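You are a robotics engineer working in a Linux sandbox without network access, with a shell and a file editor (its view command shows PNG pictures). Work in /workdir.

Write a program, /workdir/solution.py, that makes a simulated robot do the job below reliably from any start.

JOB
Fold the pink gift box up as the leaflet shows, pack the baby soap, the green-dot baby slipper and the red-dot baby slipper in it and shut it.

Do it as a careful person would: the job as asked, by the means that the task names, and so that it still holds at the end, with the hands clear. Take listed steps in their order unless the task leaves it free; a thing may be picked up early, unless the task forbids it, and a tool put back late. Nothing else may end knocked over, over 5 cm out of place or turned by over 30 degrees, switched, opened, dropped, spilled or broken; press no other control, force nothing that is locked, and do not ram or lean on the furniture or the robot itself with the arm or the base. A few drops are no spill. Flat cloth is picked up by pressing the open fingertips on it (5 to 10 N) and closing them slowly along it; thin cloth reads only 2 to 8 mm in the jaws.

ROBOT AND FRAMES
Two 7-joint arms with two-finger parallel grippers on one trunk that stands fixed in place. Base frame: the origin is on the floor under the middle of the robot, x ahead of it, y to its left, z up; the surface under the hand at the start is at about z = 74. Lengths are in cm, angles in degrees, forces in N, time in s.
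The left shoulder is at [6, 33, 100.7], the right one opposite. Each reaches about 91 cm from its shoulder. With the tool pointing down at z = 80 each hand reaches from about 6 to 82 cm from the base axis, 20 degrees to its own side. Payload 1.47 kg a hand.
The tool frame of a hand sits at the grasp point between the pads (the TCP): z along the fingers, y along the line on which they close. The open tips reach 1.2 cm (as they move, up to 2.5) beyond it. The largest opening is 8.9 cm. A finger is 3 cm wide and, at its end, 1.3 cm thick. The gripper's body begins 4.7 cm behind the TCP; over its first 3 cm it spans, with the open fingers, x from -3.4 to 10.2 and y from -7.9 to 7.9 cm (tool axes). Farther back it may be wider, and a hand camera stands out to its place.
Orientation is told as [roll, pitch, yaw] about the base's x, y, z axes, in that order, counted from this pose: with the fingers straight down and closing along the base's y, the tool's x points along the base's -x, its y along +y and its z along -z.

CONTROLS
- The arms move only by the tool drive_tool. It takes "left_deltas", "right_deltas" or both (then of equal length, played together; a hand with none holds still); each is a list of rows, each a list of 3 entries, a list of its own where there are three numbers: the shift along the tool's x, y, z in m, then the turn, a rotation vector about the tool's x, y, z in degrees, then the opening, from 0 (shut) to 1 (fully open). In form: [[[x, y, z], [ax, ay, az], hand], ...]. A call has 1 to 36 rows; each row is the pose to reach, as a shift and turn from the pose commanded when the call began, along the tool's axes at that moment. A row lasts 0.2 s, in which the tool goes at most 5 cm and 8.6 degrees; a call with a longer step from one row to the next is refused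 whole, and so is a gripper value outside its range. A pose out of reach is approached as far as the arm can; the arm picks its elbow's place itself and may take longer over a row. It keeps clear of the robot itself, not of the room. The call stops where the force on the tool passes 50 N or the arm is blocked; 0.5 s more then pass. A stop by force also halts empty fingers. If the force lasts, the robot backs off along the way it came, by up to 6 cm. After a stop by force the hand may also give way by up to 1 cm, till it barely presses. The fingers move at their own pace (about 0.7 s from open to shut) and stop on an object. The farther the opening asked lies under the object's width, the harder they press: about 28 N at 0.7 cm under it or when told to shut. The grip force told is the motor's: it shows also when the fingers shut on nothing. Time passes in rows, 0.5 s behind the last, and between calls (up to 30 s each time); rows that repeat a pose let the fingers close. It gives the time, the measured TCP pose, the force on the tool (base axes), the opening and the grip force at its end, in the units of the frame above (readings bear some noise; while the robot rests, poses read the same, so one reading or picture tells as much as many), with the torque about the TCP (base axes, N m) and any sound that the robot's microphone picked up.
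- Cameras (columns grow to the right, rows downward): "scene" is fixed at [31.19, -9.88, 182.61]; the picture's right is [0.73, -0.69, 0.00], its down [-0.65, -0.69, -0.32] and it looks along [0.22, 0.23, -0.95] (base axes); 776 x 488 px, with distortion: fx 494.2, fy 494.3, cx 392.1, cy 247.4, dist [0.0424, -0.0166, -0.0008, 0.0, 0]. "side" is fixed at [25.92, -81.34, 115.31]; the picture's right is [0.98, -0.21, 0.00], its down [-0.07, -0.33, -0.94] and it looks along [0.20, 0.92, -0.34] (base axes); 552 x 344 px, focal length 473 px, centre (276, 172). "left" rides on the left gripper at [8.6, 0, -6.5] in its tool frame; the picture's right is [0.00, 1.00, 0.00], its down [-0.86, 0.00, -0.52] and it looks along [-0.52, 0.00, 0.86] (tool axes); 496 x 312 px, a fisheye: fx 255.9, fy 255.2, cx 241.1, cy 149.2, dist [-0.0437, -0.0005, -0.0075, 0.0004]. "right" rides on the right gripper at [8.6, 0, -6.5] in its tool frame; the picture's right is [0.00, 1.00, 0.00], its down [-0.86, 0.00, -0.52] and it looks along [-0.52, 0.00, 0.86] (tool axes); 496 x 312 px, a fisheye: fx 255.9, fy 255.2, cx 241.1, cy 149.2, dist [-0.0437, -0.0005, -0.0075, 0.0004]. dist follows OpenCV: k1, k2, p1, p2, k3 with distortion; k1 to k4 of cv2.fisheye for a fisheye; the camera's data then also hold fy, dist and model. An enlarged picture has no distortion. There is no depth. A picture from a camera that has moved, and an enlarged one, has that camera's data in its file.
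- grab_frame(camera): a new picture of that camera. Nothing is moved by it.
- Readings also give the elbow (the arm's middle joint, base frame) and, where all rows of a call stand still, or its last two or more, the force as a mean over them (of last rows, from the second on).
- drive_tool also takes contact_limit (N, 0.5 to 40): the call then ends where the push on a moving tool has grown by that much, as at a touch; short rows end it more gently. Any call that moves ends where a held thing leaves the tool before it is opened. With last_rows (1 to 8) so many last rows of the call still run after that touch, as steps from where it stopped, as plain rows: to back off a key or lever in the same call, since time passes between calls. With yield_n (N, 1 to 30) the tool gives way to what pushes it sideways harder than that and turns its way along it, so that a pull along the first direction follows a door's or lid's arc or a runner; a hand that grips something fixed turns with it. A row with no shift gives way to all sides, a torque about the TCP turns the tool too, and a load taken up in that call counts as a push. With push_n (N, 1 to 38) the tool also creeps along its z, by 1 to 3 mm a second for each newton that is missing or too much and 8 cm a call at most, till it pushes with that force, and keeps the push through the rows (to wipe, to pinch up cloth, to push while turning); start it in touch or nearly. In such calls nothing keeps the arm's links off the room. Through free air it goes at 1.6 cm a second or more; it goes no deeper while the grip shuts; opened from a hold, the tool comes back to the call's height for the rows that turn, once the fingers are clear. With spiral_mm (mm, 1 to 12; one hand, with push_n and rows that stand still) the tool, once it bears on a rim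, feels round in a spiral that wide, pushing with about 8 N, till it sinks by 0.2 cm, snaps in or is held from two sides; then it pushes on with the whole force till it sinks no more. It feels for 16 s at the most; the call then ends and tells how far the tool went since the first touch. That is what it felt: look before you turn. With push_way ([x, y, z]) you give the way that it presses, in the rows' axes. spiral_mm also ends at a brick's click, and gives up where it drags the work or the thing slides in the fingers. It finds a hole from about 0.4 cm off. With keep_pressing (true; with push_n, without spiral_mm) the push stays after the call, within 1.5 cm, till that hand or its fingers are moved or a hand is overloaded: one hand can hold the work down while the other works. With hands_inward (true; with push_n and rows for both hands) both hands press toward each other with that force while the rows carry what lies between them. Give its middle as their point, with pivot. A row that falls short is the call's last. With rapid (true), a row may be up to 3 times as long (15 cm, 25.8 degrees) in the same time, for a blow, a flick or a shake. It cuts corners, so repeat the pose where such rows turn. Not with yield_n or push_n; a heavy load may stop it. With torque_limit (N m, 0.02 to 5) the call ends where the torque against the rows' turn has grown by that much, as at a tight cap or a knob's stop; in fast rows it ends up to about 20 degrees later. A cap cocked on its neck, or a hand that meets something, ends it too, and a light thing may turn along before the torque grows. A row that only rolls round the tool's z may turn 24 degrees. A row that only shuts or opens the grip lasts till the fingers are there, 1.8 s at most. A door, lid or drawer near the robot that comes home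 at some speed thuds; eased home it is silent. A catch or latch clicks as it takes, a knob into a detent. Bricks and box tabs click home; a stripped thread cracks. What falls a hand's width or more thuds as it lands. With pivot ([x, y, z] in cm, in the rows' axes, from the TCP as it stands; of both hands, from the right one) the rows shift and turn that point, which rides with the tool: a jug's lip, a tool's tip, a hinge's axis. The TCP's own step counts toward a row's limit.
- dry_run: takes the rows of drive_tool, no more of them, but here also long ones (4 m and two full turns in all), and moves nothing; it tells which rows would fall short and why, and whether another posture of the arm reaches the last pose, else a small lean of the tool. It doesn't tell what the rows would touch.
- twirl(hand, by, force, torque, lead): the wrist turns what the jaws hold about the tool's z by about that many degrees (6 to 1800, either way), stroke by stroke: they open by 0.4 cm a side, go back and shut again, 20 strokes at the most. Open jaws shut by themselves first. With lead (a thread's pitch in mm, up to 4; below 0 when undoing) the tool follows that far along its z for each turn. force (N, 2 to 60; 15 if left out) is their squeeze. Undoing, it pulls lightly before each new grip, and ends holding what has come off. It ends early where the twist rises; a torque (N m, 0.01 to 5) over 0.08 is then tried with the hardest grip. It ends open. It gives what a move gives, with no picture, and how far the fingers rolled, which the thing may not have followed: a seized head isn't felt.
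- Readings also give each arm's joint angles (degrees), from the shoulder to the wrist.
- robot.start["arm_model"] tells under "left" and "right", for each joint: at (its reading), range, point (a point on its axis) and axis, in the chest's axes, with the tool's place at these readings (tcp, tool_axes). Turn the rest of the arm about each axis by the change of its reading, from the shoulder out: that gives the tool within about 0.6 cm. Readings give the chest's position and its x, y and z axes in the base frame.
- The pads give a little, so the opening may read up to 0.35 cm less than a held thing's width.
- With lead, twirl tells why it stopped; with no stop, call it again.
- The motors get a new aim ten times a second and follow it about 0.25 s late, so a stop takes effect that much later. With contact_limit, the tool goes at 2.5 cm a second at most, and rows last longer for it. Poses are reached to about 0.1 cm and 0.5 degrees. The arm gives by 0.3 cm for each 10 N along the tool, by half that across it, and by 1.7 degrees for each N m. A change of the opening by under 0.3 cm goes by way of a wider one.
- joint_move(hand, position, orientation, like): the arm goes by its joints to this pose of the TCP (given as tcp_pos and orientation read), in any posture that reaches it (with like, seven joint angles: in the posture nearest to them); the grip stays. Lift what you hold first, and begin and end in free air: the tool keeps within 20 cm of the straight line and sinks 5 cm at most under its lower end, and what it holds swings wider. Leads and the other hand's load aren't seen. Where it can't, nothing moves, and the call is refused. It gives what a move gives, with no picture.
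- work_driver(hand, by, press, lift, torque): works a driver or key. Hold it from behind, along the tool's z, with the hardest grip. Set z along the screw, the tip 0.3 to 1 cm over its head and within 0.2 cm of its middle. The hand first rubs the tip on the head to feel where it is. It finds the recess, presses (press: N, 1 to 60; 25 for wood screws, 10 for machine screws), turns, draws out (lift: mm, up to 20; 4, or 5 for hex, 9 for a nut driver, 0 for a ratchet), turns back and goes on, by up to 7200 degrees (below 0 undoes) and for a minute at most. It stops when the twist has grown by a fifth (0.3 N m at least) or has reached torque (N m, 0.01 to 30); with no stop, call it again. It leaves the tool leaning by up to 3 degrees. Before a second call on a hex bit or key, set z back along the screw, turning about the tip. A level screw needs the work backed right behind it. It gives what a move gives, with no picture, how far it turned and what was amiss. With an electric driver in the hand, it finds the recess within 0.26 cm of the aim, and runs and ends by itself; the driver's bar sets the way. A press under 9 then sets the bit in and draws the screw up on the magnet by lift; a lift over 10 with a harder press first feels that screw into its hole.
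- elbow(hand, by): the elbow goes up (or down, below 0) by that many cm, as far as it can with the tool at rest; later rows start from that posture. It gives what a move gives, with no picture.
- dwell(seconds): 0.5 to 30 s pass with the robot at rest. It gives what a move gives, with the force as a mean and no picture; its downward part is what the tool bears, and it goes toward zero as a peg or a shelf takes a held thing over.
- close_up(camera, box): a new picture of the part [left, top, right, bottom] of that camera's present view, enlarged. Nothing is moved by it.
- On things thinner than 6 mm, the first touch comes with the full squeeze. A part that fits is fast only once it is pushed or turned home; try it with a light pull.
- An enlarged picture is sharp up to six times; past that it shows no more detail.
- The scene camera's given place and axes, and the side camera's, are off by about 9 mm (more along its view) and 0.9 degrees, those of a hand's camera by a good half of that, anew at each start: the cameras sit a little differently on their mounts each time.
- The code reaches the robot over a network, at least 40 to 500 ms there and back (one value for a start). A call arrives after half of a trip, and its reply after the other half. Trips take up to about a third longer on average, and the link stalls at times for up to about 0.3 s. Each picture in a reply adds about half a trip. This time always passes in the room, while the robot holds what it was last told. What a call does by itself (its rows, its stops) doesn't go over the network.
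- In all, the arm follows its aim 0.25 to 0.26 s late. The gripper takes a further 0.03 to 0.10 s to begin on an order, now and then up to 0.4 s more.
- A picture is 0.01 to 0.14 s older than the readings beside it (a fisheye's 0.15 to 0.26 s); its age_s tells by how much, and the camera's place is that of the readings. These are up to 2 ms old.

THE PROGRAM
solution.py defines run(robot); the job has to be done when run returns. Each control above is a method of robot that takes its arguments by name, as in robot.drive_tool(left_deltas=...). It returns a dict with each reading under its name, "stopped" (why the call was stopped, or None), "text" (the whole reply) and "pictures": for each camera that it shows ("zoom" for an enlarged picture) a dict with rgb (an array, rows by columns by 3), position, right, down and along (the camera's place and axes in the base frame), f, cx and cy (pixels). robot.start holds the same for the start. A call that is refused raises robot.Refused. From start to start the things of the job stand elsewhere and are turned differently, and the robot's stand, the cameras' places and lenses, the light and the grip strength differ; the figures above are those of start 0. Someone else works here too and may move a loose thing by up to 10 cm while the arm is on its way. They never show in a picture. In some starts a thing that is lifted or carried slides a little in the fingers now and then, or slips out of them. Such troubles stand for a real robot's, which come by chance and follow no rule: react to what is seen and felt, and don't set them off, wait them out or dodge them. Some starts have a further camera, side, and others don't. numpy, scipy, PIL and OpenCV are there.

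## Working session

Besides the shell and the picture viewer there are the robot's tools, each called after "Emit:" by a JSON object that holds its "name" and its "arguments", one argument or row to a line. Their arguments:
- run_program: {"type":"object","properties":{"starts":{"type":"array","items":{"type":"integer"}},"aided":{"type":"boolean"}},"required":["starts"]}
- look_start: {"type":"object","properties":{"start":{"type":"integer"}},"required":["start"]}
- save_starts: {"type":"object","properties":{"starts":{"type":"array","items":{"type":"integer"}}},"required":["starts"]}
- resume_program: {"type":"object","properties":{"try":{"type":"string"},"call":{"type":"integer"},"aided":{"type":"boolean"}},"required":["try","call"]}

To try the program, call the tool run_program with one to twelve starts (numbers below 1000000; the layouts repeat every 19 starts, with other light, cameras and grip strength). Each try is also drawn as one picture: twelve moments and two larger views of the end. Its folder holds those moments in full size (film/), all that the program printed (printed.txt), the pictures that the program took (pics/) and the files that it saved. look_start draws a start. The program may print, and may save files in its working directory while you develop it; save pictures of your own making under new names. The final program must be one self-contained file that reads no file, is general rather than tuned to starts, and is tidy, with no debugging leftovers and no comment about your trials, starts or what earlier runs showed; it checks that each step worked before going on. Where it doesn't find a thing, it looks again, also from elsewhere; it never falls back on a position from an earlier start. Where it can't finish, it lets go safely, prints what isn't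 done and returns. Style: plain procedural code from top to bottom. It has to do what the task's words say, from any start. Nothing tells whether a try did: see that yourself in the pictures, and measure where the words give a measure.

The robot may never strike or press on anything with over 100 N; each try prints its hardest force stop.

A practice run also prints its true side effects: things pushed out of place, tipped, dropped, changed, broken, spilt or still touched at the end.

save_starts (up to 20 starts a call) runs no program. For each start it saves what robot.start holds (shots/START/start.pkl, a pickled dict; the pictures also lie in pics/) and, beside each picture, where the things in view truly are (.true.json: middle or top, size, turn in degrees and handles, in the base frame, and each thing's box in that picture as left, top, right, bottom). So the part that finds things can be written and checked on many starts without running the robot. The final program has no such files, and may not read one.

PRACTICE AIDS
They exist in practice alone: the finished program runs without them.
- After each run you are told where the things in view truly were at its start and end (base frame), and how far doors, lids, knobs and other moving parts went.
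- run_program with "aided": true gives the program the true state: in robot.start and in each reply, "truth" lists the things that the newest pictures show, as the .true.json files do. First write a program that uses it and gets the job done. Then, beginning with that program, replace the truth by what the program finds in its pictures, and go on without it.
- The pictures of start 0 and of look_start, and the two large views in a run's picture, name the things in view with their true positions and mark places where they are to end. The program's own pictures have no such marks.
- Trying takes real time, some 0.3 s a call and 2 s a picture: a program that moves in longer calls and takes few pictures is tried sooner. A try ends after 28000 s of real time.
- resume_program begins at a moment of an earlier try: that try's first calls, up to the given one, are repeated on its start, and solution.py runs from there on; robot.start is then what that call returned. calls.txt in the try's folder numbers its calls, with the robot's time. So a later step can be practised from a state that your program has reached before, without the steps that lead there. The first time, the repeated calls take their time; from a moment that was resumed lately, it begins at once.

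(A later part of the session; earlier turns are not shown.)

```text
truly, parts that move: pink gift box right outer wall turns from 90 (shut) to 0 (open) degrees: 0 at the start, 0 to 90.4 on the way, 89.6 at the end; pink gift box left front ear turns from 90 (shut) to 0 (open) degrees: -0 at the start, -16.5 to 139.8 on the way, 89.5 at the end; pink gift box right back ear turns from 90 (shut) to 0 (open) degrees: 0 at the start, -26.1 to 139 on the way, 89.6 at the end; pink gift box right wall top turns from 90 (shut) to 0 (open) degrees: 0 at the start, -0.1 to 86.6 on the way, 86.3 at the end; pink gift box back wall turns from 90 (shut) to 0 (open) degrees: -0 at the start, -0 to 147.1 on the way, 91.3 at the end; pink gift box right front ear turns from 90 (shut) to 0 (open) degrees: -0 at the start, -16.5 to 142.1 on the way, 89.5 at the end; pink gift box right inner wall turns from 90 (shut) to 0 (open) degrees: 0 at the start, 0 to 109.4 on the way, 93 at the end; pink gift box front wall turns from 90 (shut) to 0 (open) degrees: 0 at the start, -3 to 143.7 on the way, 89.1 at the end
The box is folded, packed and shut.

start 132: the program ran to its end; ended at 278 s after 144 calls; force stops 0; side effects: none; picture: runs/074_start132/film.png
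truly, at the start (base frame, cm): pink gift box middle [41.9, 11.7, 74.1], turned -77.0 degrees; baby soap middle [59.7, 35.9, 75.2], turned -25.0 degrees; pink gift box inside top [42.3, 11.8, 74.3], turned -77.0 degrees; green-dot baby slipper middle [47.3, 39.6, 75.6], turned -163.0 degrees; red-dot baby slipper middle [40.7, -23.5, 75.6], turned -109.0 degrees; pink gift box right outer wall middle [45.1, -1.8, 74.1], turned to 0.0 degrees (shut 90.0, open 0.0); pink gift box right wall top middle [45.8, -5.1, 74.1], turned to 0.0 degrees (shut 90.0, open 0.0); pink gift box right back ear middle [53.8, 0.9, 74.1], turned to 0.0 degrees (shut 90.0, open 0.0); pink gift box right inner wall middle [46.6, -8.4, 74.1], turned to 0.0 degrees (shut 90.0, open 0.0); pink gift box right front ear middle [36.1, -3.2, 74.1], turned to -0.0 degrees (shut 90.0, open 0.0); pink gift box left inner wall middle [37.2, 31.8, 74.1], turned to 0.0 degrees (shut 90.0, open 0.0); pink gift box left wall top middle [38.0, 28.5, 74.1], turned to 0.0 degrees (shut 90.0, open 0.0); pink gift box back wall middle [50.9, 13.8, 74.1], turned to -0.0 degrees (shut 90.0, open 0.0); pink gift box left outer wall middle [38.7, 25.3, 74.1], turned to 0.0 degrees (shut 90.0, open 0.0); pink gift box left back ear middle [47.7, 26.7, 74.1], turned to 0.0 degrees (shut 90.0, open 0.0); pink gift box front wall middle [33.0, 9.6, 74.1], turned to 0.0 degrees (shut 90.0, open 0.0)
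truly, at the end (base frame, cm): pink gift box middle [43.4, 9.0, 74.2], turned -88.0 degrees; baby soap middle [61.8, 38.3, 75.2], turned -30.0 degrees; pink gift box inside top [43.8, 9.0, 74.3], turned -88.0 degrees; green-dot baby slipper middle [47.6, 43.0, 75.6], turned -90.0 degrees; red-dot baby slipper middle [60.3, -21.5, 75.6], turned -89.0 degrees; pink gift box back wall middle [52.6, 9.4, 74.2], turned to -0.0 degrees (shut 90.0, open 0.0); pink gift box lid middle [61.6, 9.7, 74.2], turned to 0.0 degrees (shut 90.0, open 0.0); pink gift box left back ear middle [51.9, 22.6, 74.2], turned to 0.1 degrees (shut 90.0, open 0.0); pink gift box left lid wing middle [61.2, 21.7, 74.2], turned to 0.2 degrees (shut 90.0, open 0.0); pink gift box left outer wall middle [42.8, 22.9, 74.2], turned to 0.0 degrees (shut 90.0, open 0.0); pink gift box front wall middle [34.2, 8.6, 74.2], turned to -0.0 degrees (shut 90.0, open 0.0); pink gift box right front ear middle [34.8, -4.6, 74.2], turned to 0.1 degrees (shut 90.0, open 0.0); pink gift box right back ear middle [52.9, -3.9, 74.2], turned to 0.1 degrees (shut 90.0, open 0.0); pink gift box right lid wing middle [62.2, -2.2, 74.2], turned to 0.1 degrees (shut 90.0, open 0.0); pink gift box tuck flap middle [70.3, 10.0, 74.2], turned to -0.0 degrees (shut 90.0, open 0.0); pink gift box left wall top middle [42.7, 26.3, 74.2], turned to -0.1 degrees (shut 90.0, open 0.0)
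truly, parts that move: pink gift box right outer wall turns from 90 (shut) to 0 (open) degrees: 0 at the start, 0 to 0 on the way, 0 at the end; pink gift box right wall top turns from 90 (shut) to 0 (open) degrees: 0 at the start, -0.2 to 0 on the way, -0 at the end; pink gift box right back ear turns from 90 (shut) to 0 (open) degrees: 0 at the start, 0 to 0.1 on the way, 0.1 at the end; pink gift box right inner wall turns from 90 (shut) to 0 (open) degrees: 0 at the start, 0 to 0.2 on the way, 0 at the end; pink gift box right front ear turns from 90 (shut) to 0 (open) degrees: -0 at the start, -0 to 0.1 on the way, 0.1 at the end; pink gift box left inner wall turns from 90 (shut) to 0 (open) degrees: 0 at the start, 0 to 0.2 on the way, 0.2 at the end; pink gift box left wall top turns from 90 (shut) to 0 (open) degrees: 0 at the start, -0.2 to 0 on the way, -0.1 at the end; pink gift box back wall turns from 90 (shut) to 0 (open) degrees: -0 at the start, -0 to 0.1 on the way, -0 at the end
Stopped, as the front wall could not be lifted. Not done: fold the box; pack the baby soap; pack the green-dot baby slipper; pack the red-dot baby slipper; shut the box.
```

```bash
cd /workdir/dev; ls; wc -l core.py see.py plan.py carry.py fold.py pack.py main.py; ls -d /workdir/*074* /workdir/*/074* 2>/dev/null
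```

```text
aid.py
carry.py
core.py
ed.py
fake.py
fold.py
geo.py
lay.py
lg.sh
main.py
mk.py
model.py
o2.txt
off.py
old
pack.py
plan.py
see.py
show.py
sim.py
t10.py
t11.py
t12.py
t13.py
t14.py
t15.py
t16.py
t17.py
t18.py
t19.py
t20.py
t21.py
t22.py
t8.py
util.py
x1.py
  258 core.py
  231 see.py
  135 plan.py
  127 carry.py
  324 fold.py
  174 pack.py
   16 main.py
 1265 total
/workdir/runs/074_start115
/workdir/runs/074_start116
/workdir/runs/074_start117
/workdir/runs/074_start119
/workdir/runs/074_start121
/workdir/runs/074_start123
/workdir/runs/074_start124
/workdir/runs/074_start125
/workdir/runs/074_start126
/workdir/runs/074_start128
/workdir/runs/074_start130
/workdir/runs/074_start132
```

```bash
cd /workdir/dev; cat core.py see.py
```

```text
import re
from collections import namedtuple
from contextlib import suppress
from functools import partial
from itertools import permutations
from types import SimpleNamespace

import cv2
import numpy as np
from scipy.optimize import least_squares
from scipy.spatial.transform import Rotation

Pose = namedtuple("Pose", "p R width")
HANDS = ("left", "right")
SHOULDERS = {"left": (6, 33), "right": (6, -33)}
UP = np.array([0.0, 0.0, 1.0])
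DOWN = np.diag([-1.0, 1.0, -1.0])
OPEN, GRIP = 8.9, 1.8
CARD = 0.28
WALL, FLAP, LID = 6.09, 12.67, 11.96
FLOOR_X, FLOOR_Y = 10.83, 6.15
RIM = WALL + CARD / 2
S = SimpleNamespace(robot=None, read={}, aim={}, table=74.0, box=None, places={}, edge=None, wall=None, room=None, clicks=0, tint={}, mount={hand: np.zeros(6) for hand in HANDS})


class Trouble(Exception):
    """A step of the job did not work."""


def vec(*values):
    return np.array(values, float)


def cs(degrees):
    return np.cos(np.radians(degrees)), np.sin(np.radians(degrees))


def turn(axis, degrees):
    axis = np.asarray(axis, float)
    return Rotation.from_rotvec(axis / np.linalg.norm(axis) * np.radians(degrees)).as_matrix()


def axes(camera, lean=0.0, toward=0.0):
    """Tool axes: fingers down, camera at a bearing, then the wrist leant toward another bearing."""
    c, s = cs(camera)
    return turn((-cs(toward)[1], cs(toward)[0], 0), lean) @ np.array([[c, s, 0], [s, -c, 0], [0, 0, -1.0]])


def reach(width):
    """How far the fingertips stand out beyond the TCP at an opening."""
    return 1.25 + 5.5 * (np.sqrt(1 - (width / 11.15 - 0.1487) ** 2) - 0.7644)


def tip_at(point, R, width=0.0, finger=0):
    """Pose with the middle of the tips, or the inner tip edge of one finger (+1 or -1), at a point."""
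    return Pose(np.asarray(point, float) - R @ vec(0, finger * width / 2, reach(width)), R, width)


TIP_SHAPE = np.array([(side * (1.1 + 0.45 * cs(a)[0]), y, 0.45 * (cs(a)[1] - 1)) for side in (-1, 1) for y in (0, 0.62)
                      for a in range(0, 91, 15)] + [(side * 0.6, 1.33, -0.8) for side in (-1, 1)])


def touching(point, normal, R, width=0.0, fingers=(-1, 1)):
    """Pose at which the fingertips just touch a face, given by a point on it and its outward normal."""
    shape = np.concatenate([TIP_SHAPE * (1, f, 1) + (0, f * width / 2, reach(width)) for f in fingers]) @ R.T
    depth = -shape @ np.asarray(normal, float)
    weight = np.exp((depth - depth.max()) / 0.2)
    spot = weight @ shape / weight.sum()
    spot -= np.asarray(normal, float) * (depth.max() + spot @ normal)
    return Pose(np.asarray(point, float) - spot, R, width)


def shifted(pose, x=0.0, y=0.0, z=0.0):
    return Pose(pose.p + (x, y, z), pose.R, pose.width)


def mirrored(pose, side):
    """The pose as it is for side +1, or its mirror image across the box's middle for side -1."""
    return Pose(pose.p * (side, 1, 1), np.diag([side, 1, 1.0]) @ pose.R @ np.diag([1.0, side, 1]), pose.width)


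def on_box(pose):
    """A pose given in the box's frame, in the base frame."""
    R = turn(UP, S.box[2])
    return Pose(vec(S.box[0], S.box[1], S.table) + R @ pose.p, R @ pose.R, pose.width)


def in_box(place):
    """A place on the table, in the box's frame."""
    return (*(turn(UP, -S.box[2])[:2, :2] @ np.subtract(place[:2], S.box[:2])), wrapped(place[2] - S.box[2]))


def note(reply):
    if "time" in reply:
        S.read = {key: value for key, value in S.read.items() if "mean force" not in key}
        S.read.update({key: value for key, value in reply.items() if key != "pictures"})
    S.clicks += str(reply.get("heard", "")).count("click")
    return reply


def measured(hand):
    R = Rotation.from_euler("xyz", S.read[hand + "_orientation"], degrees=True).as_matrix() @ DOWN
    return Pose(vec(*S.read[hand + "_tcp_pos"]), R, S.read[hand + "_width"])


def force(hand):
    return vec(*S.read.get(hand + "_mean force", S.read[hand + "_contact_force"]))


def angle_between(a, b):
    return np.degrees(Rotation.from_matrix(a.T @ b).magnitude())


def blend(a, b, share):
    rotation = Rotation.from_matrix(a.R.T @ b.R).as_rotvec()
    return Pose(a.p + (b.p - a.p) * share, a.R @ Rotation.from_rotvec(rotation * share).as_matrix(), b.width)


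def drive(ways, step=3.5, swing=7.5, rest=0, **options):
    """Lead the hands through lists of poses in the base frame, by at most step cm and swing degrees a row."""
    rows = {hand: [] for hand in ways}
    here = {hand: S.aim[hand] for hand in ways}
    for i in range(max(len(way) for way in ways.values())):
        there = {hand: way[min(i, len(way) - 1)] for hand, way in ways.items()}
        count = max(max(np.linalg.norm(there[h].p - here[h].p) / step, angle_between(here[h].R, there[h].R) / swing) for h in ways)
        count = max(1, int(np.ceil(count - 1e-6)))
        for hand in ways:
            rows[hand] += [blend(here[hand], there[hand], (k + 1) / count) for k in range(count)]
        here = there
    rows = {hand: way + way[-1:] * rest for hand, way in rows.items()}
    total = len(next(iter(rows.values())))
    for part in np.array_split(np.arange(total), -(-total // 36)):
        deltas = {}
        for hand in ways:
            p, R, _ = S.aim[hand]
            deltas[hand + "_deltas"] = [[(R.T @ (row.p - p) / 100).tolist(), Rotation.from_matrix(R.T @ row.R).as_rotvec(degrees=True).tolist(),
                                         float(np.clip(row.width / OPEN, 0, 1))] for row in (rows[hand][i] for i in part)]
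        reply = note(S.robot.drive_tool(**deltas, **options))
        short = [key for key in reply if "out of reach" in key]
        for hand in HANDS:
            if hand in ways:
                S.aim[hand] = rows[hand][part[-1]]
            if (reply["stopped"] and (hand in ways or hand in reply["stopped"])) or any(key.startswith(hand) for key in short):
                S.aim[hand] = measured(hand)._replace(width=S.aim[hand].width)
        if "left the tool" in str(reply["stopped"]) and all(S.aim[hand].width != GRIP for hand in ways):
            row = part[0] + int(re.search(r"row (\d+)", reply["stopped"])[1]) - 1
            return drive({hand: way[min(row, total - 1):] for hand, way in rows.items()}, step, swing, **options)
        if reply["stopped"] or short:
            return reply["stopped"] or reply[short[0]]
    return None


def move(hand, poses, **options):
    """Lead one hand through poses given in the box's frame."""
    go(hand, [on_box(pose) for pose in ([poses] if isinstance(poses, Pose) else poses)], **options)


def wrapped(degrees):
    return (degrees + 180) % 360 - 180


def bearing_of(vector):
    return np.degrees(np.arctan2(vector[1], vector[0]))


def outward(hand, point):
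    """The bearing from the hand's shoulder to a point."""
    return bearing_of(np.asarray(point)[:2] - SHOULDERS[hand])


def glide(hand, pose, **options):
    """Go straight to a pose in the base frame, turning the way round that the wrist allows."""
    here = S.aim[hand]
    start, end = (outward(hand, p) + wrapped(bearing_of(R[:, 0]) - outward(hand, p)) for p, R, _ in (here, pose))
    unturned = pose._replace(R=turn(UP, start - end) @ pose.R)
    way = [blend(here, unturned, share) for share in np.linspace(0, 1, 2 + int(abs(end - start) / 60))[1:]]
    go(hand, [row._replace(R=turn(UP, (end - start) * (i + 1) / len(way)) @ row.R) for i, row in enumerate(way)], **options)


def arm_chain(hand, joints):
    """The tool's place and axes, and a point on and the direction of each joint's axis."""
    model = S.robot.start["arm_model"][hand]
    R, t, points, directions = np.eye(3), vec(*S.read["chest position"]), [], []
    for axis, point, change in zip(model["axis"], model["point"], np.asarray(joints) - model["at"]):
        points.append(R @ point + t)
        directions.append(R @ axis)
        step = turn(axis, change)
        R, t = R @ step, t + R @ (point - step @ point)
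    return R @ model["tcp"] + t, R @ np.array(model["tool_axes"]).T, np.array(points), np.array(directions)


def posture(hand, pose):
    """Joint angles that reach a pose with the elbow up. Where the left elbow lies far back, it is drawn in from the wall."""
    side = 1 if hand == "right" else -1
    wrist = pose.p - 22 * pose.R[:, 2] - vec(*SHOULDERS[hand], 0)
    limits = vec(170, 112, 170, 178, 170, 172, 170)
    found = []
    for roll in (0, 110, -110):
        joints = vec(side * np.degrees(np.arctan2(wrist[1], wrist[0])), 0, 0, 90, 0, 80, roll)
        for i in range(50):
            p, R, points, directions = arm_chain(hand, joints)
            error = np.r_[pose.p - p, 20 * Rotation.from_matrix(pose.R @ R.T).as_rotvec()]
            J = np.r_[np.cross(directions, p - points).T, 20 * directions.T]
            change = np.degrees(J.T @ np.linalg.solve(J @ J.T + 0.5 * np.eye(6), error))
            if i < 42:
                free = np.linalg.svd(J)[2][-1]
                inward = np.clip(-2.5 * joints[1] - 30, 0, 25) if hand == "left" else 0
                change -= 0.3 * free * (free[2] * (joints[2] - inward) + 0.15 * free[4] * joints[4])
            joints = np.clip(joints + change * min(1, 15 / (np.abs(change).max() + 1e-9)), -limits, limits)
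        found.append((100 * np.linalg.norm(error) + np.abs(joints) @ (0, 0, 1, 0, 0.2, 0, 0.1), joints))
    return min(found, key=lambda entry: entry[0])[1]


def hand_of(side):
    return "right" if side > 0 else "left"


def rise(hand, height, width):
    """Set the fingers, then go straight up till the TCP is so high above the table or the arm is stretched."""
    here = S.aim[hand]._replace(width=width)
    drive({hand: [here] * 3 + [shifted(here, z=max(0, S.table + height - here.p[2]))]})


def wait(seconds):
    note(S.robot.dwell(seconds=seconds))


def swing_to(hand, pose):
    """Go by the joints to a pose in the base frame, with the elbow up."""
    angles = Rotation.from_matrix(pose.R @ DOWN.T).as_euler("xyz", degrees=True)
    reply = note(S.robot.joint_move(hand=hand, position=pose.p.tolist(), orientation=angles.tolist(), like=posture(hand, pose).tolist()))
    S.aim[hand] = (measured(hand) if reply["stopped"] else pose)._replace(width=S.aim[hand].width)
    if reply["stopped"]:
        raise Trouble(f"the {hand} arm was stopped: {reply['stopped']}")


def go(hand, poses, **options):
    """Lead one hand through poses given in the base frame."""
    stopped = drive({hand: poses}, **options)
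    if stopped:
        raise Trouble(f"the {hand} hand was stopped: {stopped}")


def bear_down(hand, newtons, first, until=lambda: False):
    """Press straight down from where the hand touches, without pulling sideways."""
    target = shifted(S.aim[hand], z=-first)
    for _ in range(9):
        go(hand, [target], step=0.3, rest=2)
        push = force(hand)
        if abs(push[2] - newtons) < 2.5 or until():
            return
        target = shifted(target, push[0] / 18, push[1] / 18, np.clip((push[2] - newtons) / 20, -0.5, 0.5))


def press(hand, pose, newtons):
    """Come down on the card at a touching pose in the base frame and press on it."""
    go(hand, [shifted(pose, z=1.0), shifted(pose, z=0.2)], step=1.5)
    bear_down(hand, newtons, 0.2 + newtons / 30)


View = namedtuple("View", "hand tint clear position axes focal centre dist")
CELL = 0.5
CLOSE_SPANS = (30, 20, 12, 8, 6)
GRID = np.stack(np.meshgrid(np.arange(0, 100, CELL), np.arange(-65, 70, CELL), indexing="ij"), -1)

# Log ratios red/green and blue/green, less those of the table, and how far off they may be.
COLOURS = {"table": (0, 0, 0.16, 0.12), "pink": (0.47, -0.08, 0.42, 0.42), "cream": (0.16, -0.21, 0.26, 0.26), "soap": (-0.06, -0.105, 0.22, 0.11),
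           "red": (0.95, -0.21, 0.55, 0.55), "green": (-0.35, -0.52, 0.55, 0.55)}


def ring(corners, z=0.0):
    """Points along a closed outline, about half a centimetre apart."""
    corners = np.array(corners, float)
    edges = [np.linspace(a, b, 2 + int(np.linalg.norm(b - a) / 0.5))[:-1] for a, b in zip(corners, np.roll(corners, -1, 0))]
    points = np.concatenate(edges)
    return np.c_[points, np.full(len(points), z)]


def both_halves(half):
    return list(half) + [(-x, y) for x, y in half[::-1]]


BLANK = [ring(both_halves([(10.5, -12.24), (13.6, -11.8), (16, -10.4), (16, -6.6), (16.92, -6.28), (17.2, -5.85), (23.5, -5.55), (23.5, 5.55), (17.2, 5.85),
                           (16.92, 6.28), (16, 6.6), (16, 10.4), (13.6, 11.8), (10.5, 12.3), (12, 13.4), (13.1, 14.5), (14.1, 16), (14.9, 17.5), (14.9, 21.7),
                           (9.7, 23.5), (9.25, 24.2), (9.25, 27.6), (8.6, 29.0), (7.1, 29.66)]), CARD)]
BOX = [ring(both_halves([(10.97, -6.3), (10.97, 6.3)]), z) for z in (0.1, 2, 4, RIM + 0.2)]
SOLE = both_halves([(1.0, -5.35), (1.8, -4.7), (2.35, -3.7), (2.5, -2.5), (2.42, -1), (2.25, 1), (2.15, 3.5), (1.8, 4.6), (1.0, 5.4)])
SLIPPER = [ring(SOLE, 0.4), ring(SOLE, 1.4), ring(both_halves([(1.2, -4), (1.8, -2.5), (1.8, 0.8)]), 2.4), ring(both_halves([(0.7, -1.5), (0.8, 0.8)]), 3.1)]
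DOT = [ring([vec(*cs(angle)) + (0, 2.65) for angle in range(0, 360, 45)])]
BAR = [ring(both_halves([(2.5, -3.9), (2.5, 3.9)]), z) for z in (0.1, 1.2, 2.4)]
Item = namedtuple("Item", "name faces colour dot spot")
ITEMS = (Item("baby soap", BAR, "soap", None, (0, 0.3, 0.1)),
         Item("green-dot baby slipper", SLIPPER, "cream", "green", (-5.6, 0.4, 1.65)),
         Item("red-dot baby slipper", SLIPPER, "cream", "red", (5.6, 0.4, 1.65)))


def placed(points, place):
    """Points of a thing in the base frame. Its place is x, y, its heading and, if it is lifted, its height above the table."""
    return points @ turn(UP, place[2]).T + (place[0], place[1], S.table + sum(place[3:]))


def project(view, points, mount=None):
    """Where points in the base frame show in a fisheye picture."""
    mount = S.mount[view.hand] if mount is None else mount
    local = ((points - view.position) @ view.axes - mount[:3]) @ Rotation.from_rotvec(mount[3:], degrees=True).as_matrix()
    radius = np.hypot(local[..., 0], local[..., 1]) + 1e-9
    angle = np.arctan2(radius, local[..., 2])
    bent = angle * np.polyval([*view.dist[::-1], 1], np.minimum(angle, 1.3) ** 2)
    return local[..., :2] * (bent / radius)[..., None] * view.focal + view.centre


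def sample(image, pixels):
    pixels = np.asarray(pixels, np.float32).reshape(len(pixels), -1, 2)
    return cv2.remap(image.astype(np.float32), pixels, None, cv2.INTER_LINEAR)


def shadow(shape, outlines):
    """The pixels that lie within any of some outlines."""
    mask = np.zeros(shape[:2], np.uint8)
    for outline in outlines:
        cv2.fillPoly(mask, [np.round(outline * 16).astype(np.int32)], 1, shift=4)
    return mask


def view_of(hand, picture):
    """A hand camera's picture as colours relative to the table's, with the fingers and the dark corners masked."""
    logs = np.log(cv2.GaussianBlur(picture["rgb"].astype(np.float32), (0, 0), 0.8) + 4)
    tint = np.dstack([logs[..., 0] - logs[..., 1], logs[..., 2] - logs[..., 1], logs[..., 1]])
    if hand not in S.tint:
        smooth = cv2.blur(tint, (5, 5))[tint[..., 2] > 3.6]
        blueness = smooth[:, 1] - smooth[:, 0]
        S.tint[hand] = np.median(smooth[blueness > np.percentile(blueness, 93) - 0.12], axis=0)
    view = View(hand, tint - S.tint[hand], None, vec(*picture["position"]), np.array([picture[key] for key in ("right", "down", "along")]).T,
                vec(picture["f"], picture["fy"]), vec(picture["cx"], picture["cy"]) - 0.5, vec(*picture["dist"]))
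    p, R, width = measured(hand)
    finger = np.array([(x, width / 2 + y, z) for x in (-1.8, 1.8) for y, z in
                       ((-0.2, reach(width) + 0.25), (1.5, reach(width) + 0.25), (-0.2, -2), (4.2, -3), (-0.9, -5), (5, -5))])
    hulls = [cv2.convexHull(project(view, finger * (1, side, 1) @ R.T + p).astype(np.float32))[:, 0] for side in (-1, 1)]
    rows, columns = np.indices(tint.shape[:2])
    clear = (shadow(tint.shape, hulls) == 0) & (rows < 0.93 * len(tint)) & (np.hypot(columns - view.centre[0], rows - view.centre[1]) < 0.97 * view.focal[0])
    return view._replace(clear=clear)


def look(hand):
    wait(0.5)
    return view_of(hand, note(S.robot.grab_frame(camera=hand))["pictures"][hand])


def likeness(view, colour):
    """For each pixel, from 0 to 1, how much it has a colour."""
    if colour == "shade":
        return np.clip(-view.tint[..., 2], 0, 1)
    off = np.linalg.norm((view.tint[..., :2] - COLOURS[colour][:2]) / COLOURS[colour][2:], axis=-1)
    return np.clip(1 - off, 0, 1) * (view.tint[..., 2] > -1.3)


def edges_seen(view, image, faces, place, span):
    """Points on a thing's silhouette, with the normal there and the place across it at which its colour ends."""
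    outlines = [project(view, placed(face, place)) for face in faces]
    normals = []
    for outline in outlines:
        along = np.roll(outline, -1, 0) - np.roll(outline, 1, 0)
        sense = np.sign(cv2.contourArea(outline.astype(np.float32), True))
        normals.append(sense * along[:, ::-1] * (1, -1) / (np.linalg.norm(along, axis=1, keepdims=True) + 1e-9))
    points, pixels, normals = np.concatenate(faces), np.concatenate(outlines), np.concatenate(normals)
    steps = np.arange(-span - 3, span + 3.1, 0.5)
    lines = pixels[:, None] + steps[:, None] * normals[:, None]
    outside = sample(shadow(image.shape, outlines), lines)[:, (steps > 1.2) & (steps < 4.2)].max(1) < 0.3
    keep = outside & (sample(view.clear, lines).min(1) > 0.99)
    if not keep.any():
        return np.zeros((0, 3)), np.zeros((0, 2)), np.zeros(0), 0
    profile = np.clip(2 * sample(image, lines[keep]) - 0.5, 0, 1)
    windows = np.lib.stride_tricks.sliding_window_view(profile, 13, axis=1)
    drop = windows[..., :6].mean(-1) - windows[..., 7:].mean(-1)
    best = (drop - 0.1 * np.abs(steps[6:-6]) / span).argmax(1)
    found = drop[np.arange(len(best)), best] > 0.45
    across = (pixels * normals).sum(1)[keep] + steps[6:-6][best]
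    return points[keep][found], normals[keep][found], across[found], keep.sum()


def fit(views, faces, colour, place, spans=(12, 8, 6, 3, 3), calibrate=False):
    """Move a thing till its silhouette lies on the edges in the pictures. Gives its place and the share of edge that matches."""
    images, n = [likeness(view, colour) for view in views], len(place)
    values = np.r_[place, S.mount["left"], S.mount["right"]] if calibrate else vec(*place)
    for span in spans:
        edges = [edges_seen(view, image, faces, values[:n], span) for view, image in zip(views, images)]
        if sum(len(edge[0]) for edge in edges) < 12:
            if span > spans[-1]:
                continue
            return tuple(place), 0.0

        def misses(values):
            mounts = dict(zip(HANDS, values[n:].reshape(-1, 6)))
            return np.concatenate([(project(view, placed(points, values[:n]), mounts.get(view.hand)) * normals).sum(1) - across
                                   for view, (points, normals, across, _) in zip(views, edges)])

        values = least_squares(lambda values: np.r_[misses(values), values[n:], 0.05 * (values[:n] - place)], values, loss="cauchy", f_scale=span / 4).x
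        S.mount.update(zip(HANDS, values[n:].reshape(-1, 6)))
    return tuple(values[:n]), (np.abs(misses(values)) < 0.7 * spans[-1]).sum() / sum(edge[3] for edge in edges)


def chart(views, height):
    """Maps of the table's area at a height: how much each cell has each colour, by the cameras that see it most steeply."""
    points = np.dstack([GRID, np.full(GRID.shape[:2], S.table + height)])
    maps, total = dict.fromkeys([*COLOURS, "shade"], 0.0), 1e-3
    for view in views:
        pixels, ray = project(view, points), view.position - points
        weight = (sample(view.clear, pixels) > 0.99) * (ray[..., 2] / np.linalg.norm(ray, axis=-1)) ** 8
        total = total + weight
        for colour in maps:
            maps[colour] = maps[colour] + weight * np.clip(2 * sample(likeness(view, colour), pixels) - 0.5, 0, 1)
    return {colour: (values / total).astype(np.float32) for colour, values in maps.items()}


def stamp(faces, heading, margin=0.0, size=81):
    """The cells that a thing covers, round its own origin."""
    outlines = [(face @ turn(UP, heading).T)[:, 1::-1] / CELL + size // 2 for face in faces]
    return grown(shadow((size, size), outlines), margin)


def grown(mask, margin):
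    return cv2.distanceTransform((mask == 0).astype(np.uint8), cv2.DIST_L2, 5) * CELL <= margin


def cover(image, cells):
    """For each place on the map, the mean of a map over a stamp that is set down there."""
    return cv2.filter2D(image.astype(np.float32), -1, cells.astype(np.float32) / cells.sum(), borderType=cv2.BORDER_CONSTANT)


def best_place(score, headings):
    """The place with the highest score, and that score, from a function that gives a map for each heading."""
    found = []
    for heading in headings:
        values = score(heading)
        found.append((values.max(), (*GRID[np.unravel_index(values.argmax(), values.shape)], heading)))
    return max(found)[::-1]


def search_blank(views):
    pink = chart(views, CARD)["pink"]

    def score(heading):
        body = stamp(BLANK, heading, 0, 141)
        return cover(pink, body) - cover(pink, grown(body, 3) & ~body)

    return best_place(score, range(-180, 180, 5))[0]


def search_box(views):
    """The best match for the folded box, with bare table in front of it and at its sides."""
    maps, apron = chart(views, RIM / 2), [ring(both_halves([(17, -11), (17, 3)]))]
    return best_place(lambda heading: cover(maps["pink"], stamp(BOX, heading)) * cover(maps["table"], stamp(apron, heading) & ~stamp(BOX, heading, 1.5)),
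                      S.box[2] + np.arange(-45, 46, 5))[0]


def search_item(views, item):
    """The best match for an item's colour and shape, with its dot in the heel and with table, card or shade around it."""
    maps = chart(views, 1.2 if item.dot else 2.0)
    ground = np.minimum(maps["table"] + maps["pink"] + maps["shade"], 1)

    def score(heading):
        body, dot = stamp(item.faces, heading), stamp(DOT, heading)
        match = cover(maps[item.colour], body & ~dot) * cover(ground, stamp(item.faces, heading, 2) & ~stamp(item.faces, heading, 0.8)) ** 2
        return match * np.minimum(4 * cover(maps[item.dot], dot), 1) if item.dot else match

    return best_place(score, range(-180, 180, 10))


def find_item(views, item):
    """Note where an item lies, if the pictures show it clearly."""
    place, score = search_item(views, item)
    place, match = fit(views, item.faces, item.colour, place)
    found = score * match ** 3 > 0.08
    if found:
        S.places[item.name] = place
    return found


def colour_share(view, faces, colour, place):
    """How much of a thing's silhouette has its colour."""
    inside = shadow(view.clear.shape, [project(view, placed(face, place)) for face in faces]) & view.clear
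    return (likeness(view, colour)[inside > 0] > 0.35).sum() / max(inside.sum(), 200)


def bare_table(views):
    """The cells in which some picture shows the table itself."""
    points = np.dstack([GRID, np.full(GRID.shape[:2], S.table)])
    seen = [sample(cv2.blur(likeness(view, "table"), (3, 3)) * view.clear, project(view, points)) > 0.5 for view in views]
    return np.any(seen, axis=0)
```

```bash
cd /workdir/dev; cat plan.py carry.py
```

```text
LOOKOUTS = ((55, 23, 48, 20), (48, 14, 44, 90), (42, 18, 42, 165))
HAND_ROOM = [ring([(-24, -14), (24, -14), (29, -8), (29, 2), (26, 8), (25, 22), (18, 22), (14, 17), (-14, 17), (-24, 14), (-26, 8), (-29, 2), (-29, -8)])]
FINGER_ROOM = [ring(both_halves([(5.2, -2), (5.2, 2)]))]
ANCHORS = [vec(x, y, CARD) for x, y in both_halves([(6, -9), (13, -8.8), (7, -2), (14, 0), (20.7, -2.5), (20.7, 2.5), (12.8, 9), (12, 19), (6, 15), (6, 21), (5.5, 26.7)])]
ARM_ROOM, WRIST_ROOM = 48.5, 14.5


def overviews(clearance):
    """Pictures of the table from above, again and again from one more pair of places."""
    views = []
    for hand in HANDS:
        rise(hand, clearance, OPEN)
    for x, y, height, bearing in LOOKOUTS * 2:
        for side in (1, -1):
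            R = axes(side * bearing, 25, side * bearing + 180)
            swing_to(hand_of(side), Pose(vec(x, -side * y, S.table + height) - R @ vec(8.6, 0, -6.5), R, OPEN))
        views = views[-4:] + [look(hand) for hand in HANDS]
        yield views


def survey(first=False):
    """Find the blank and the items. The first survey also calibrates the cameras and maps the table."""
    for views in overviews(12):
        if first and len(views) < 2 * len(LOOKOUTS):
            continue
        S.box, match = fit(views, BLANK, "pink", search_blank(views), calibrate=first)
        if match > 0.75 and all(find_item(views, item) for item in ITEMS):
            return map_table(views) if first else None
    raise Trouble("the blank, the soap and the two slippers were not all found")


def footprint(faces, place):
    return shadow(GRID.shape, [(placed(face, place)[:, 1::-1] - GRID[0, 0, ::-1]) / CELL for face in faces]) > 0


def item_cells(items):
    return np.any([footprint(item.faces, S.places[item.name]) for item in items], axis=0)


def gaps(taken):
    """For each cell, how far it is from the cells that are taken; among them it is below zero."""
    outside, inside = (cv2.distanceTransform(mask.astype(np.uint8), cv2.DIST_L2, 5) for mask in (~taken, taken))
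    return (outside - inside) * CELL


def map_table(views):
    """Note the table's front edge, the wall at its left and how far each cell is from the things that are to stay where they are."""
    bare = grown(gaps(~bare_table(views)) > 1, 1)
    S.edge = CELL * np.percentile(bare.argmax(0)[bare.any(0)], 25)
    free = bare | grown(footprint(BLANK, S.box), 0.5) | grown(item_cells(ITEMS), 1.5) | (GRID[..., 0] < S.edge + 1)
    S.room = gaps(~grown(free, 1.5) | (GRID[..., 0] < 14)) - 1.5
    S.wall = np.median(np.where(bare, GRID[..., 1], 0).max(1)[np.abs(GRID[:, 0, 0] - S.edge - 20) < 15])


def least_gap(distances, faces, heading):
    """For each place on the map, the least of a map of distances under a thing that is set down there."""
    return cv2.erode(distances, stamp(faces, heading, 0, 181).astype(np.uint8))


def away_from(place):
    return np.linalg.norm(GRID - place[:2], axis=-1)


def cheapest(cost):
    return GRID[np.unravel_index(cost.argmin(), cost.shape)]


def crowding(faces, heading):
    """The cost of each place for a thing: high near what has to stay, lower near the items, which can be moved."""
    return 3 * np.maximum(3 - least_gap(S.room, faces, heading), 0) + np.clip(2.5 - least_gap(gaps(item_cells(ITEMS)), faces, heading), 0, 2.5)


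def plan_station():
    """The place where the box is folded and packed, with room for the hands and the arms."""
    x, y = GRID.transpose(2, 0, 1)
    cost = crowding(HAND_ROOM, -90) + 4 * np.maximum(y + ARM_ROOM - S.wall, 0) + 0.3 * away_from((47, S.wall - ARM_ROOM - 1))
    return (*cheapest(cost + 100 * ((x < S.edge + 7.5) | (x < 45)) + 20 * np.maximum(x - 47.5, 0)), -90)


def plan_outset(station):
    """The place where the flat blank lies for its first fold."""
    cost = crowding(BLANK, -90) + 0.3 * away_from((42, station[1]))
    return (*cheapest(cost + 100 * (GRID[..., 0] < max(S.edge + 8.5, 35))), -90)


def plan_way(goal):
    """Places for the blank, in short steps from where it lies to a goal, that keep it clear of things and on the table."""
    swing = wrapped(goal[2] - S.box[2])
    headings = S.box[2] + swing * np.r_[np.zeros(8), np.linspace(0, 1, 2 + int(abs(swing) / 5)), np.ones(8)]
    costs = {heading: crowding(BLANK, heading) + 0.15 * np.maximum(S.edge - least_gap(GRID[..., 0], BLANK, heading), 0) for heading in set(headings)}
    totals = [100 * away_from(S.box)]
    for heading, point in zip(headings, np.linspace(S.box[:2], goal[:2], len(headings))):
        totals.append(cv2.erode(totals[-1], np.ones((5, 5), np.uint8)) + costs[heading] + 0.04 * away_from(point))
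    way = [(*goal[:2], headings[-1])]
    for heading, total in zip(headings[::-1], totals[:0:-1]):
        way.append((*cheapest(total + 1e4 * (away_from(way[-1]) > 1.5)), heading))
    return np.array([S.box] + way[::-1])


def plan_stroke(way):
    """Two spots far apart on the blank for the left and the right hand, and the part of a way that they can cover.

    The fingers have to stay over the table and within reach, and on the card even though it lags behind them.
    """
    outlines = [placed(BLANK[0], way[round(0.83 * i)])[:, :2].astype(np.float32) for i in range(len(way))]
    tracks = [np.array([placed(anchor, place)[:2] for place in way]) for anchor in ANCHORS]
    on_card = [np.array([cv2.pointPolygonTest(outline, tuple(point), True) > 0.5 for outline, point in zip(outlines, track)]) for track in tracks]

    def merit(pair):
        left, right = (tracks[i] for i in pair)
        good = (left[:, 1] - right[:, 1] > 22) & (np.abs(way[:, 2] - way[0, 2]) < 100) & on_card[pair[0]] & on_card[pair[1]]
        for hand, track in zip(HANDS, (left, right)):
            stretch = np.linalg.norm(track - SHOULDERS[hand], axis=1)
            good &= (track[:, 0] > S.edge + 2.5) & (stretch > 28) & (stretch < 69)
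        return np.argmin(np.r_[good, False]), np.min(left[:, 1] - right[:, 1])

    pair = max((pair for pair in permutations(range(len(ANCHORS)), 2) if np.linalg.norm(ANCHORS[pair[0]] - ANCHORS[pair[1]]) > 25), key=merit)
    return way[:max(merit(pair)[0], 6)], [ANCHORS[i] for i in pair]


def plan_parking(item, hand, needed):
    """A place on the table for an item, outside the cells that are needed, where the hand can set it down and take it up again."""
    others = gaps(item_cells([other for other in ITEMS if other is not item]))
    spare = np.minimum(gaps(needed), GRID[..., 0] - S.edge).astype(np.float32)
    stretch = away_from(SHOULDERS[hand])
    cost = 0.04 * away_from(S.places[item.name]) + 2 * np.maximum(stretch - 65, 0) + np.maximum(28 - stretch, 0) + 0.5 * np.maximum(GRID[..., 1] + WRIST_ROOM - S.wall, 0)

    def score(heading):
        fixed, loose = (least_gap(distances, item.faces + FINGER_ROOM, heading) for distances in (S.room, others))
        return -(cost + 3 * np.maximum(2.4 - least_gap(spare, item.faces, heading), 0) + 3 * np.maximum(1.5 - np.minimum(fixed, loose - 1.5), 0)
                 + 0.4 * np.maximum(7 - fixed, 0))

    return best_place(score, range(0, 180, 30))[0]


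def nearest_hand(place):
    return min(HANDS, key=lambda hand: np.hypot(*np.subtract(place[:2], SHOULDERS[hand])))


def around(place, height, camera, opening):
    """Fingers on both sides of an item whose underside is at a height. The wrist leans off the wall, and toward easy reach."""
    x, y = np.subtract(place[:2], SHOULDERS[nearest_hand(place)])
    roll = np.clip(2.3 * (place[1] + WRIST_ROOM - S.wall), 0, 12) * cs(camera)[0]
    R = turn((y, -x, 0), np.interp(np.hypot(x, y), (18, 25, 63, 69), (-12, 0, 0, 12))) @ turn((*cs(camera), 0), roll) @ axes(camera, 8, camera)
    return tip_at((place[0], place[1], S.table + height + 1.1), R, 5.0)._replace(width=opening)


def holds_item(hand):
    return S.aim[hand].width == GRIP and S.read[hand + "_width"] > GRIP + 0.8


def camera_bearing(hand, place):
    """Of the two ways to grip an item across, the one that suits the wrist and keeps the camera off the wall."""
    def cost(camera):
        room = S.room.flat[away_from(place[:2] + 11 * vec(*cs(camera))).argmin()]
        twist, swing = (abs(wrapped(camera - bearing)) for bearing in (outward(hand, place), bearing_of(S.aim[hand].R[:, 0])))
        return max(twist - 125, 0) ** 2 / 200 + np.clip(6 - room, 0, 8) / 2 + swing / 500

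    return min((place[2] + 90, place[2] - 90), key=cost)


def pick(hand, item, height):
    """Come down on an item, looking at it twice on the way, and lift it."""
    place = S.places[item.name]
    swing_to(hand, around(place, 13, camera_bearing(hand, place), OPEN))
    if not find_item([look(hand)], item):
        raise Trouble(f"the {item.name} is not where it was")
    place = S.places[item.name]
    camera = camera_bearing(hand, place)
    swing_to(hand, around(place, 13, camera, OPEN))
    go(hand, [around(place, 4.5, camera, OPEN)])
    place, match = fit([look(hand)], item.faces, item.colour, place, CLOSE_SPANS)
    if match < 0.5:
        raise Trouble(f"the {item.name} is not under the hand")
    camera += wrapped(2 * (place[2] + 90 - camera)) / 2
    go(hand, [around(place, 3.5, camera, 7.4)], rest=1)
    go(hand, [around(place, 0, camera, 7.4)], contact_limit=6)
    go(hand, [around(place, 0, camera, opening) for opening in (6, 5.3, 4.6, GRIP)], rest=3)
    go(hand, [around(place, z, camera, GRIP) for z in (1, height)], step=2)
    if not holds_item(hand):
        raise Trouble(f"the {item.name} is not between the fingers")


def release(hand, height):
    rise(hand, height, min(S.read[hand + "_width"] + 1.0, OPEN))


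def set_down(hand, item, place, height):
    """Carry an item at a height to a place on the table and let go of it there."""
    camera = camera_bearing(hand, place)
    glide(hand, around(place, height, camera, GRIP))
    drive({hand: [around(place, 0, camera, GRIP)]}, contact_limit=4)
    release(hand, 12)
    S.places[item.name] = place


def park(item, needed):
    """Move an item out of the way."""
    hand = nearest_hand(S.places[item.name])
    place = plan_parking(item, hand, needed)
    pick(hand, item, 4.5)
    set_down(hand, item, place, 4.5)


def blank_is_there(hands):
    """Look again from close by, and note where exactly the blank lies."""
    place, match = fit([look(hand) for hand in hands], BLANK, "pink", S.box)
    x, y, heading = in_box(place)
    S.box = place
    return match > 0.55 and np.hypot(x, y) < 1.5 and abs(heading) < 5


def slide_blank(way):
    """Press the blank with both hands and slide it along a way, as far as they can go."""
    way, anchors = plan_stroke(way)
    middle = (way[0, 2] + way[-1, 2]) / 2
    ways = {}
    for hand, anchor, camera in zip(HANDS, anchors, (65, -65)):
        ways[hand] = [touching(placed(anchor, place), UP, axes(camera + place[2] - middle, 8, camera + place[2] - middle)) for place in way]
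        swing_to(hand, shifted(ways[hand][0], z=14))
    drive({hand: [shifted(ways[hand][0], z=8)] for hand in HANDS})
    if not blank_is_there(HANDS):
        return
    drive({hand: [shifted(ways[hand][0], z=z) for z in (1, 0.1)] for hand in HANDS}, step=1.5)
    stopped = drive({hand: ways[hand][:1] * 6 + ways[hand] for hand in HANDS}, step=0.7, swing=2.5, push_n=11)
    drive({hand: [shifted(S.aim[hand], z=z) for z in (1, 10)] for hand in HANDS})
    if stopped:
        raise Trouble(f"the blank could not be slid: {stopped}")


def lay_out(station):
    """Clear the items from where the box is worked on, and slide the blank to where it can be folded."""
    for _ in range(16):
        outset = plan_outset(station)
        x, y, heading = in_box(outset)
        ready = abs(x) < 4 and -3 < y < 1.5 and abs(heading) < 7 and S.box[0] < 49.8
        way = np.array([S.box]) if ready else plan_way(outset)
        swept = np.any([footprint(BLANK, place) for place in way], axis=0)
        needed = gaps(swept & ~grown(footprint(BLANK, S.box), 0.5) | footprint(HAND_ROOM, station))
        in_the_way = [item for item in ITEMS if needed[item_cells([item])].min() < 0.4]
        if ready and not in_the_way:
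            return
        try:
            for item in in_the_way:
                park(item, swept | footprint(HAND_ROOM, station))
            if not in_the_way:
                slide_blank(np.r_[way, way[-1:] + np.clip(0.3 * (way[-1] - way[0]), (-1.8, -1.8, -4), (1, 1.8, 4))])
        except Trouble as trouble:
            print(f"Trying again, as {trouble}.")
            let_go()
        survey()
    raise Trouble("the blank could not be laid out for folding")


def let_go():
    """Lower whatever item is held till it rests, open the fingers and draw the hands up."""
    for hand in HANDS:
        if holds_item(hand):
            drive({hand: [shifted(S.aim[hand], z=S.table + 3.4 - S.aim[hand].p[2])]}, contact_limit=4)
        release(hand, 15)
```

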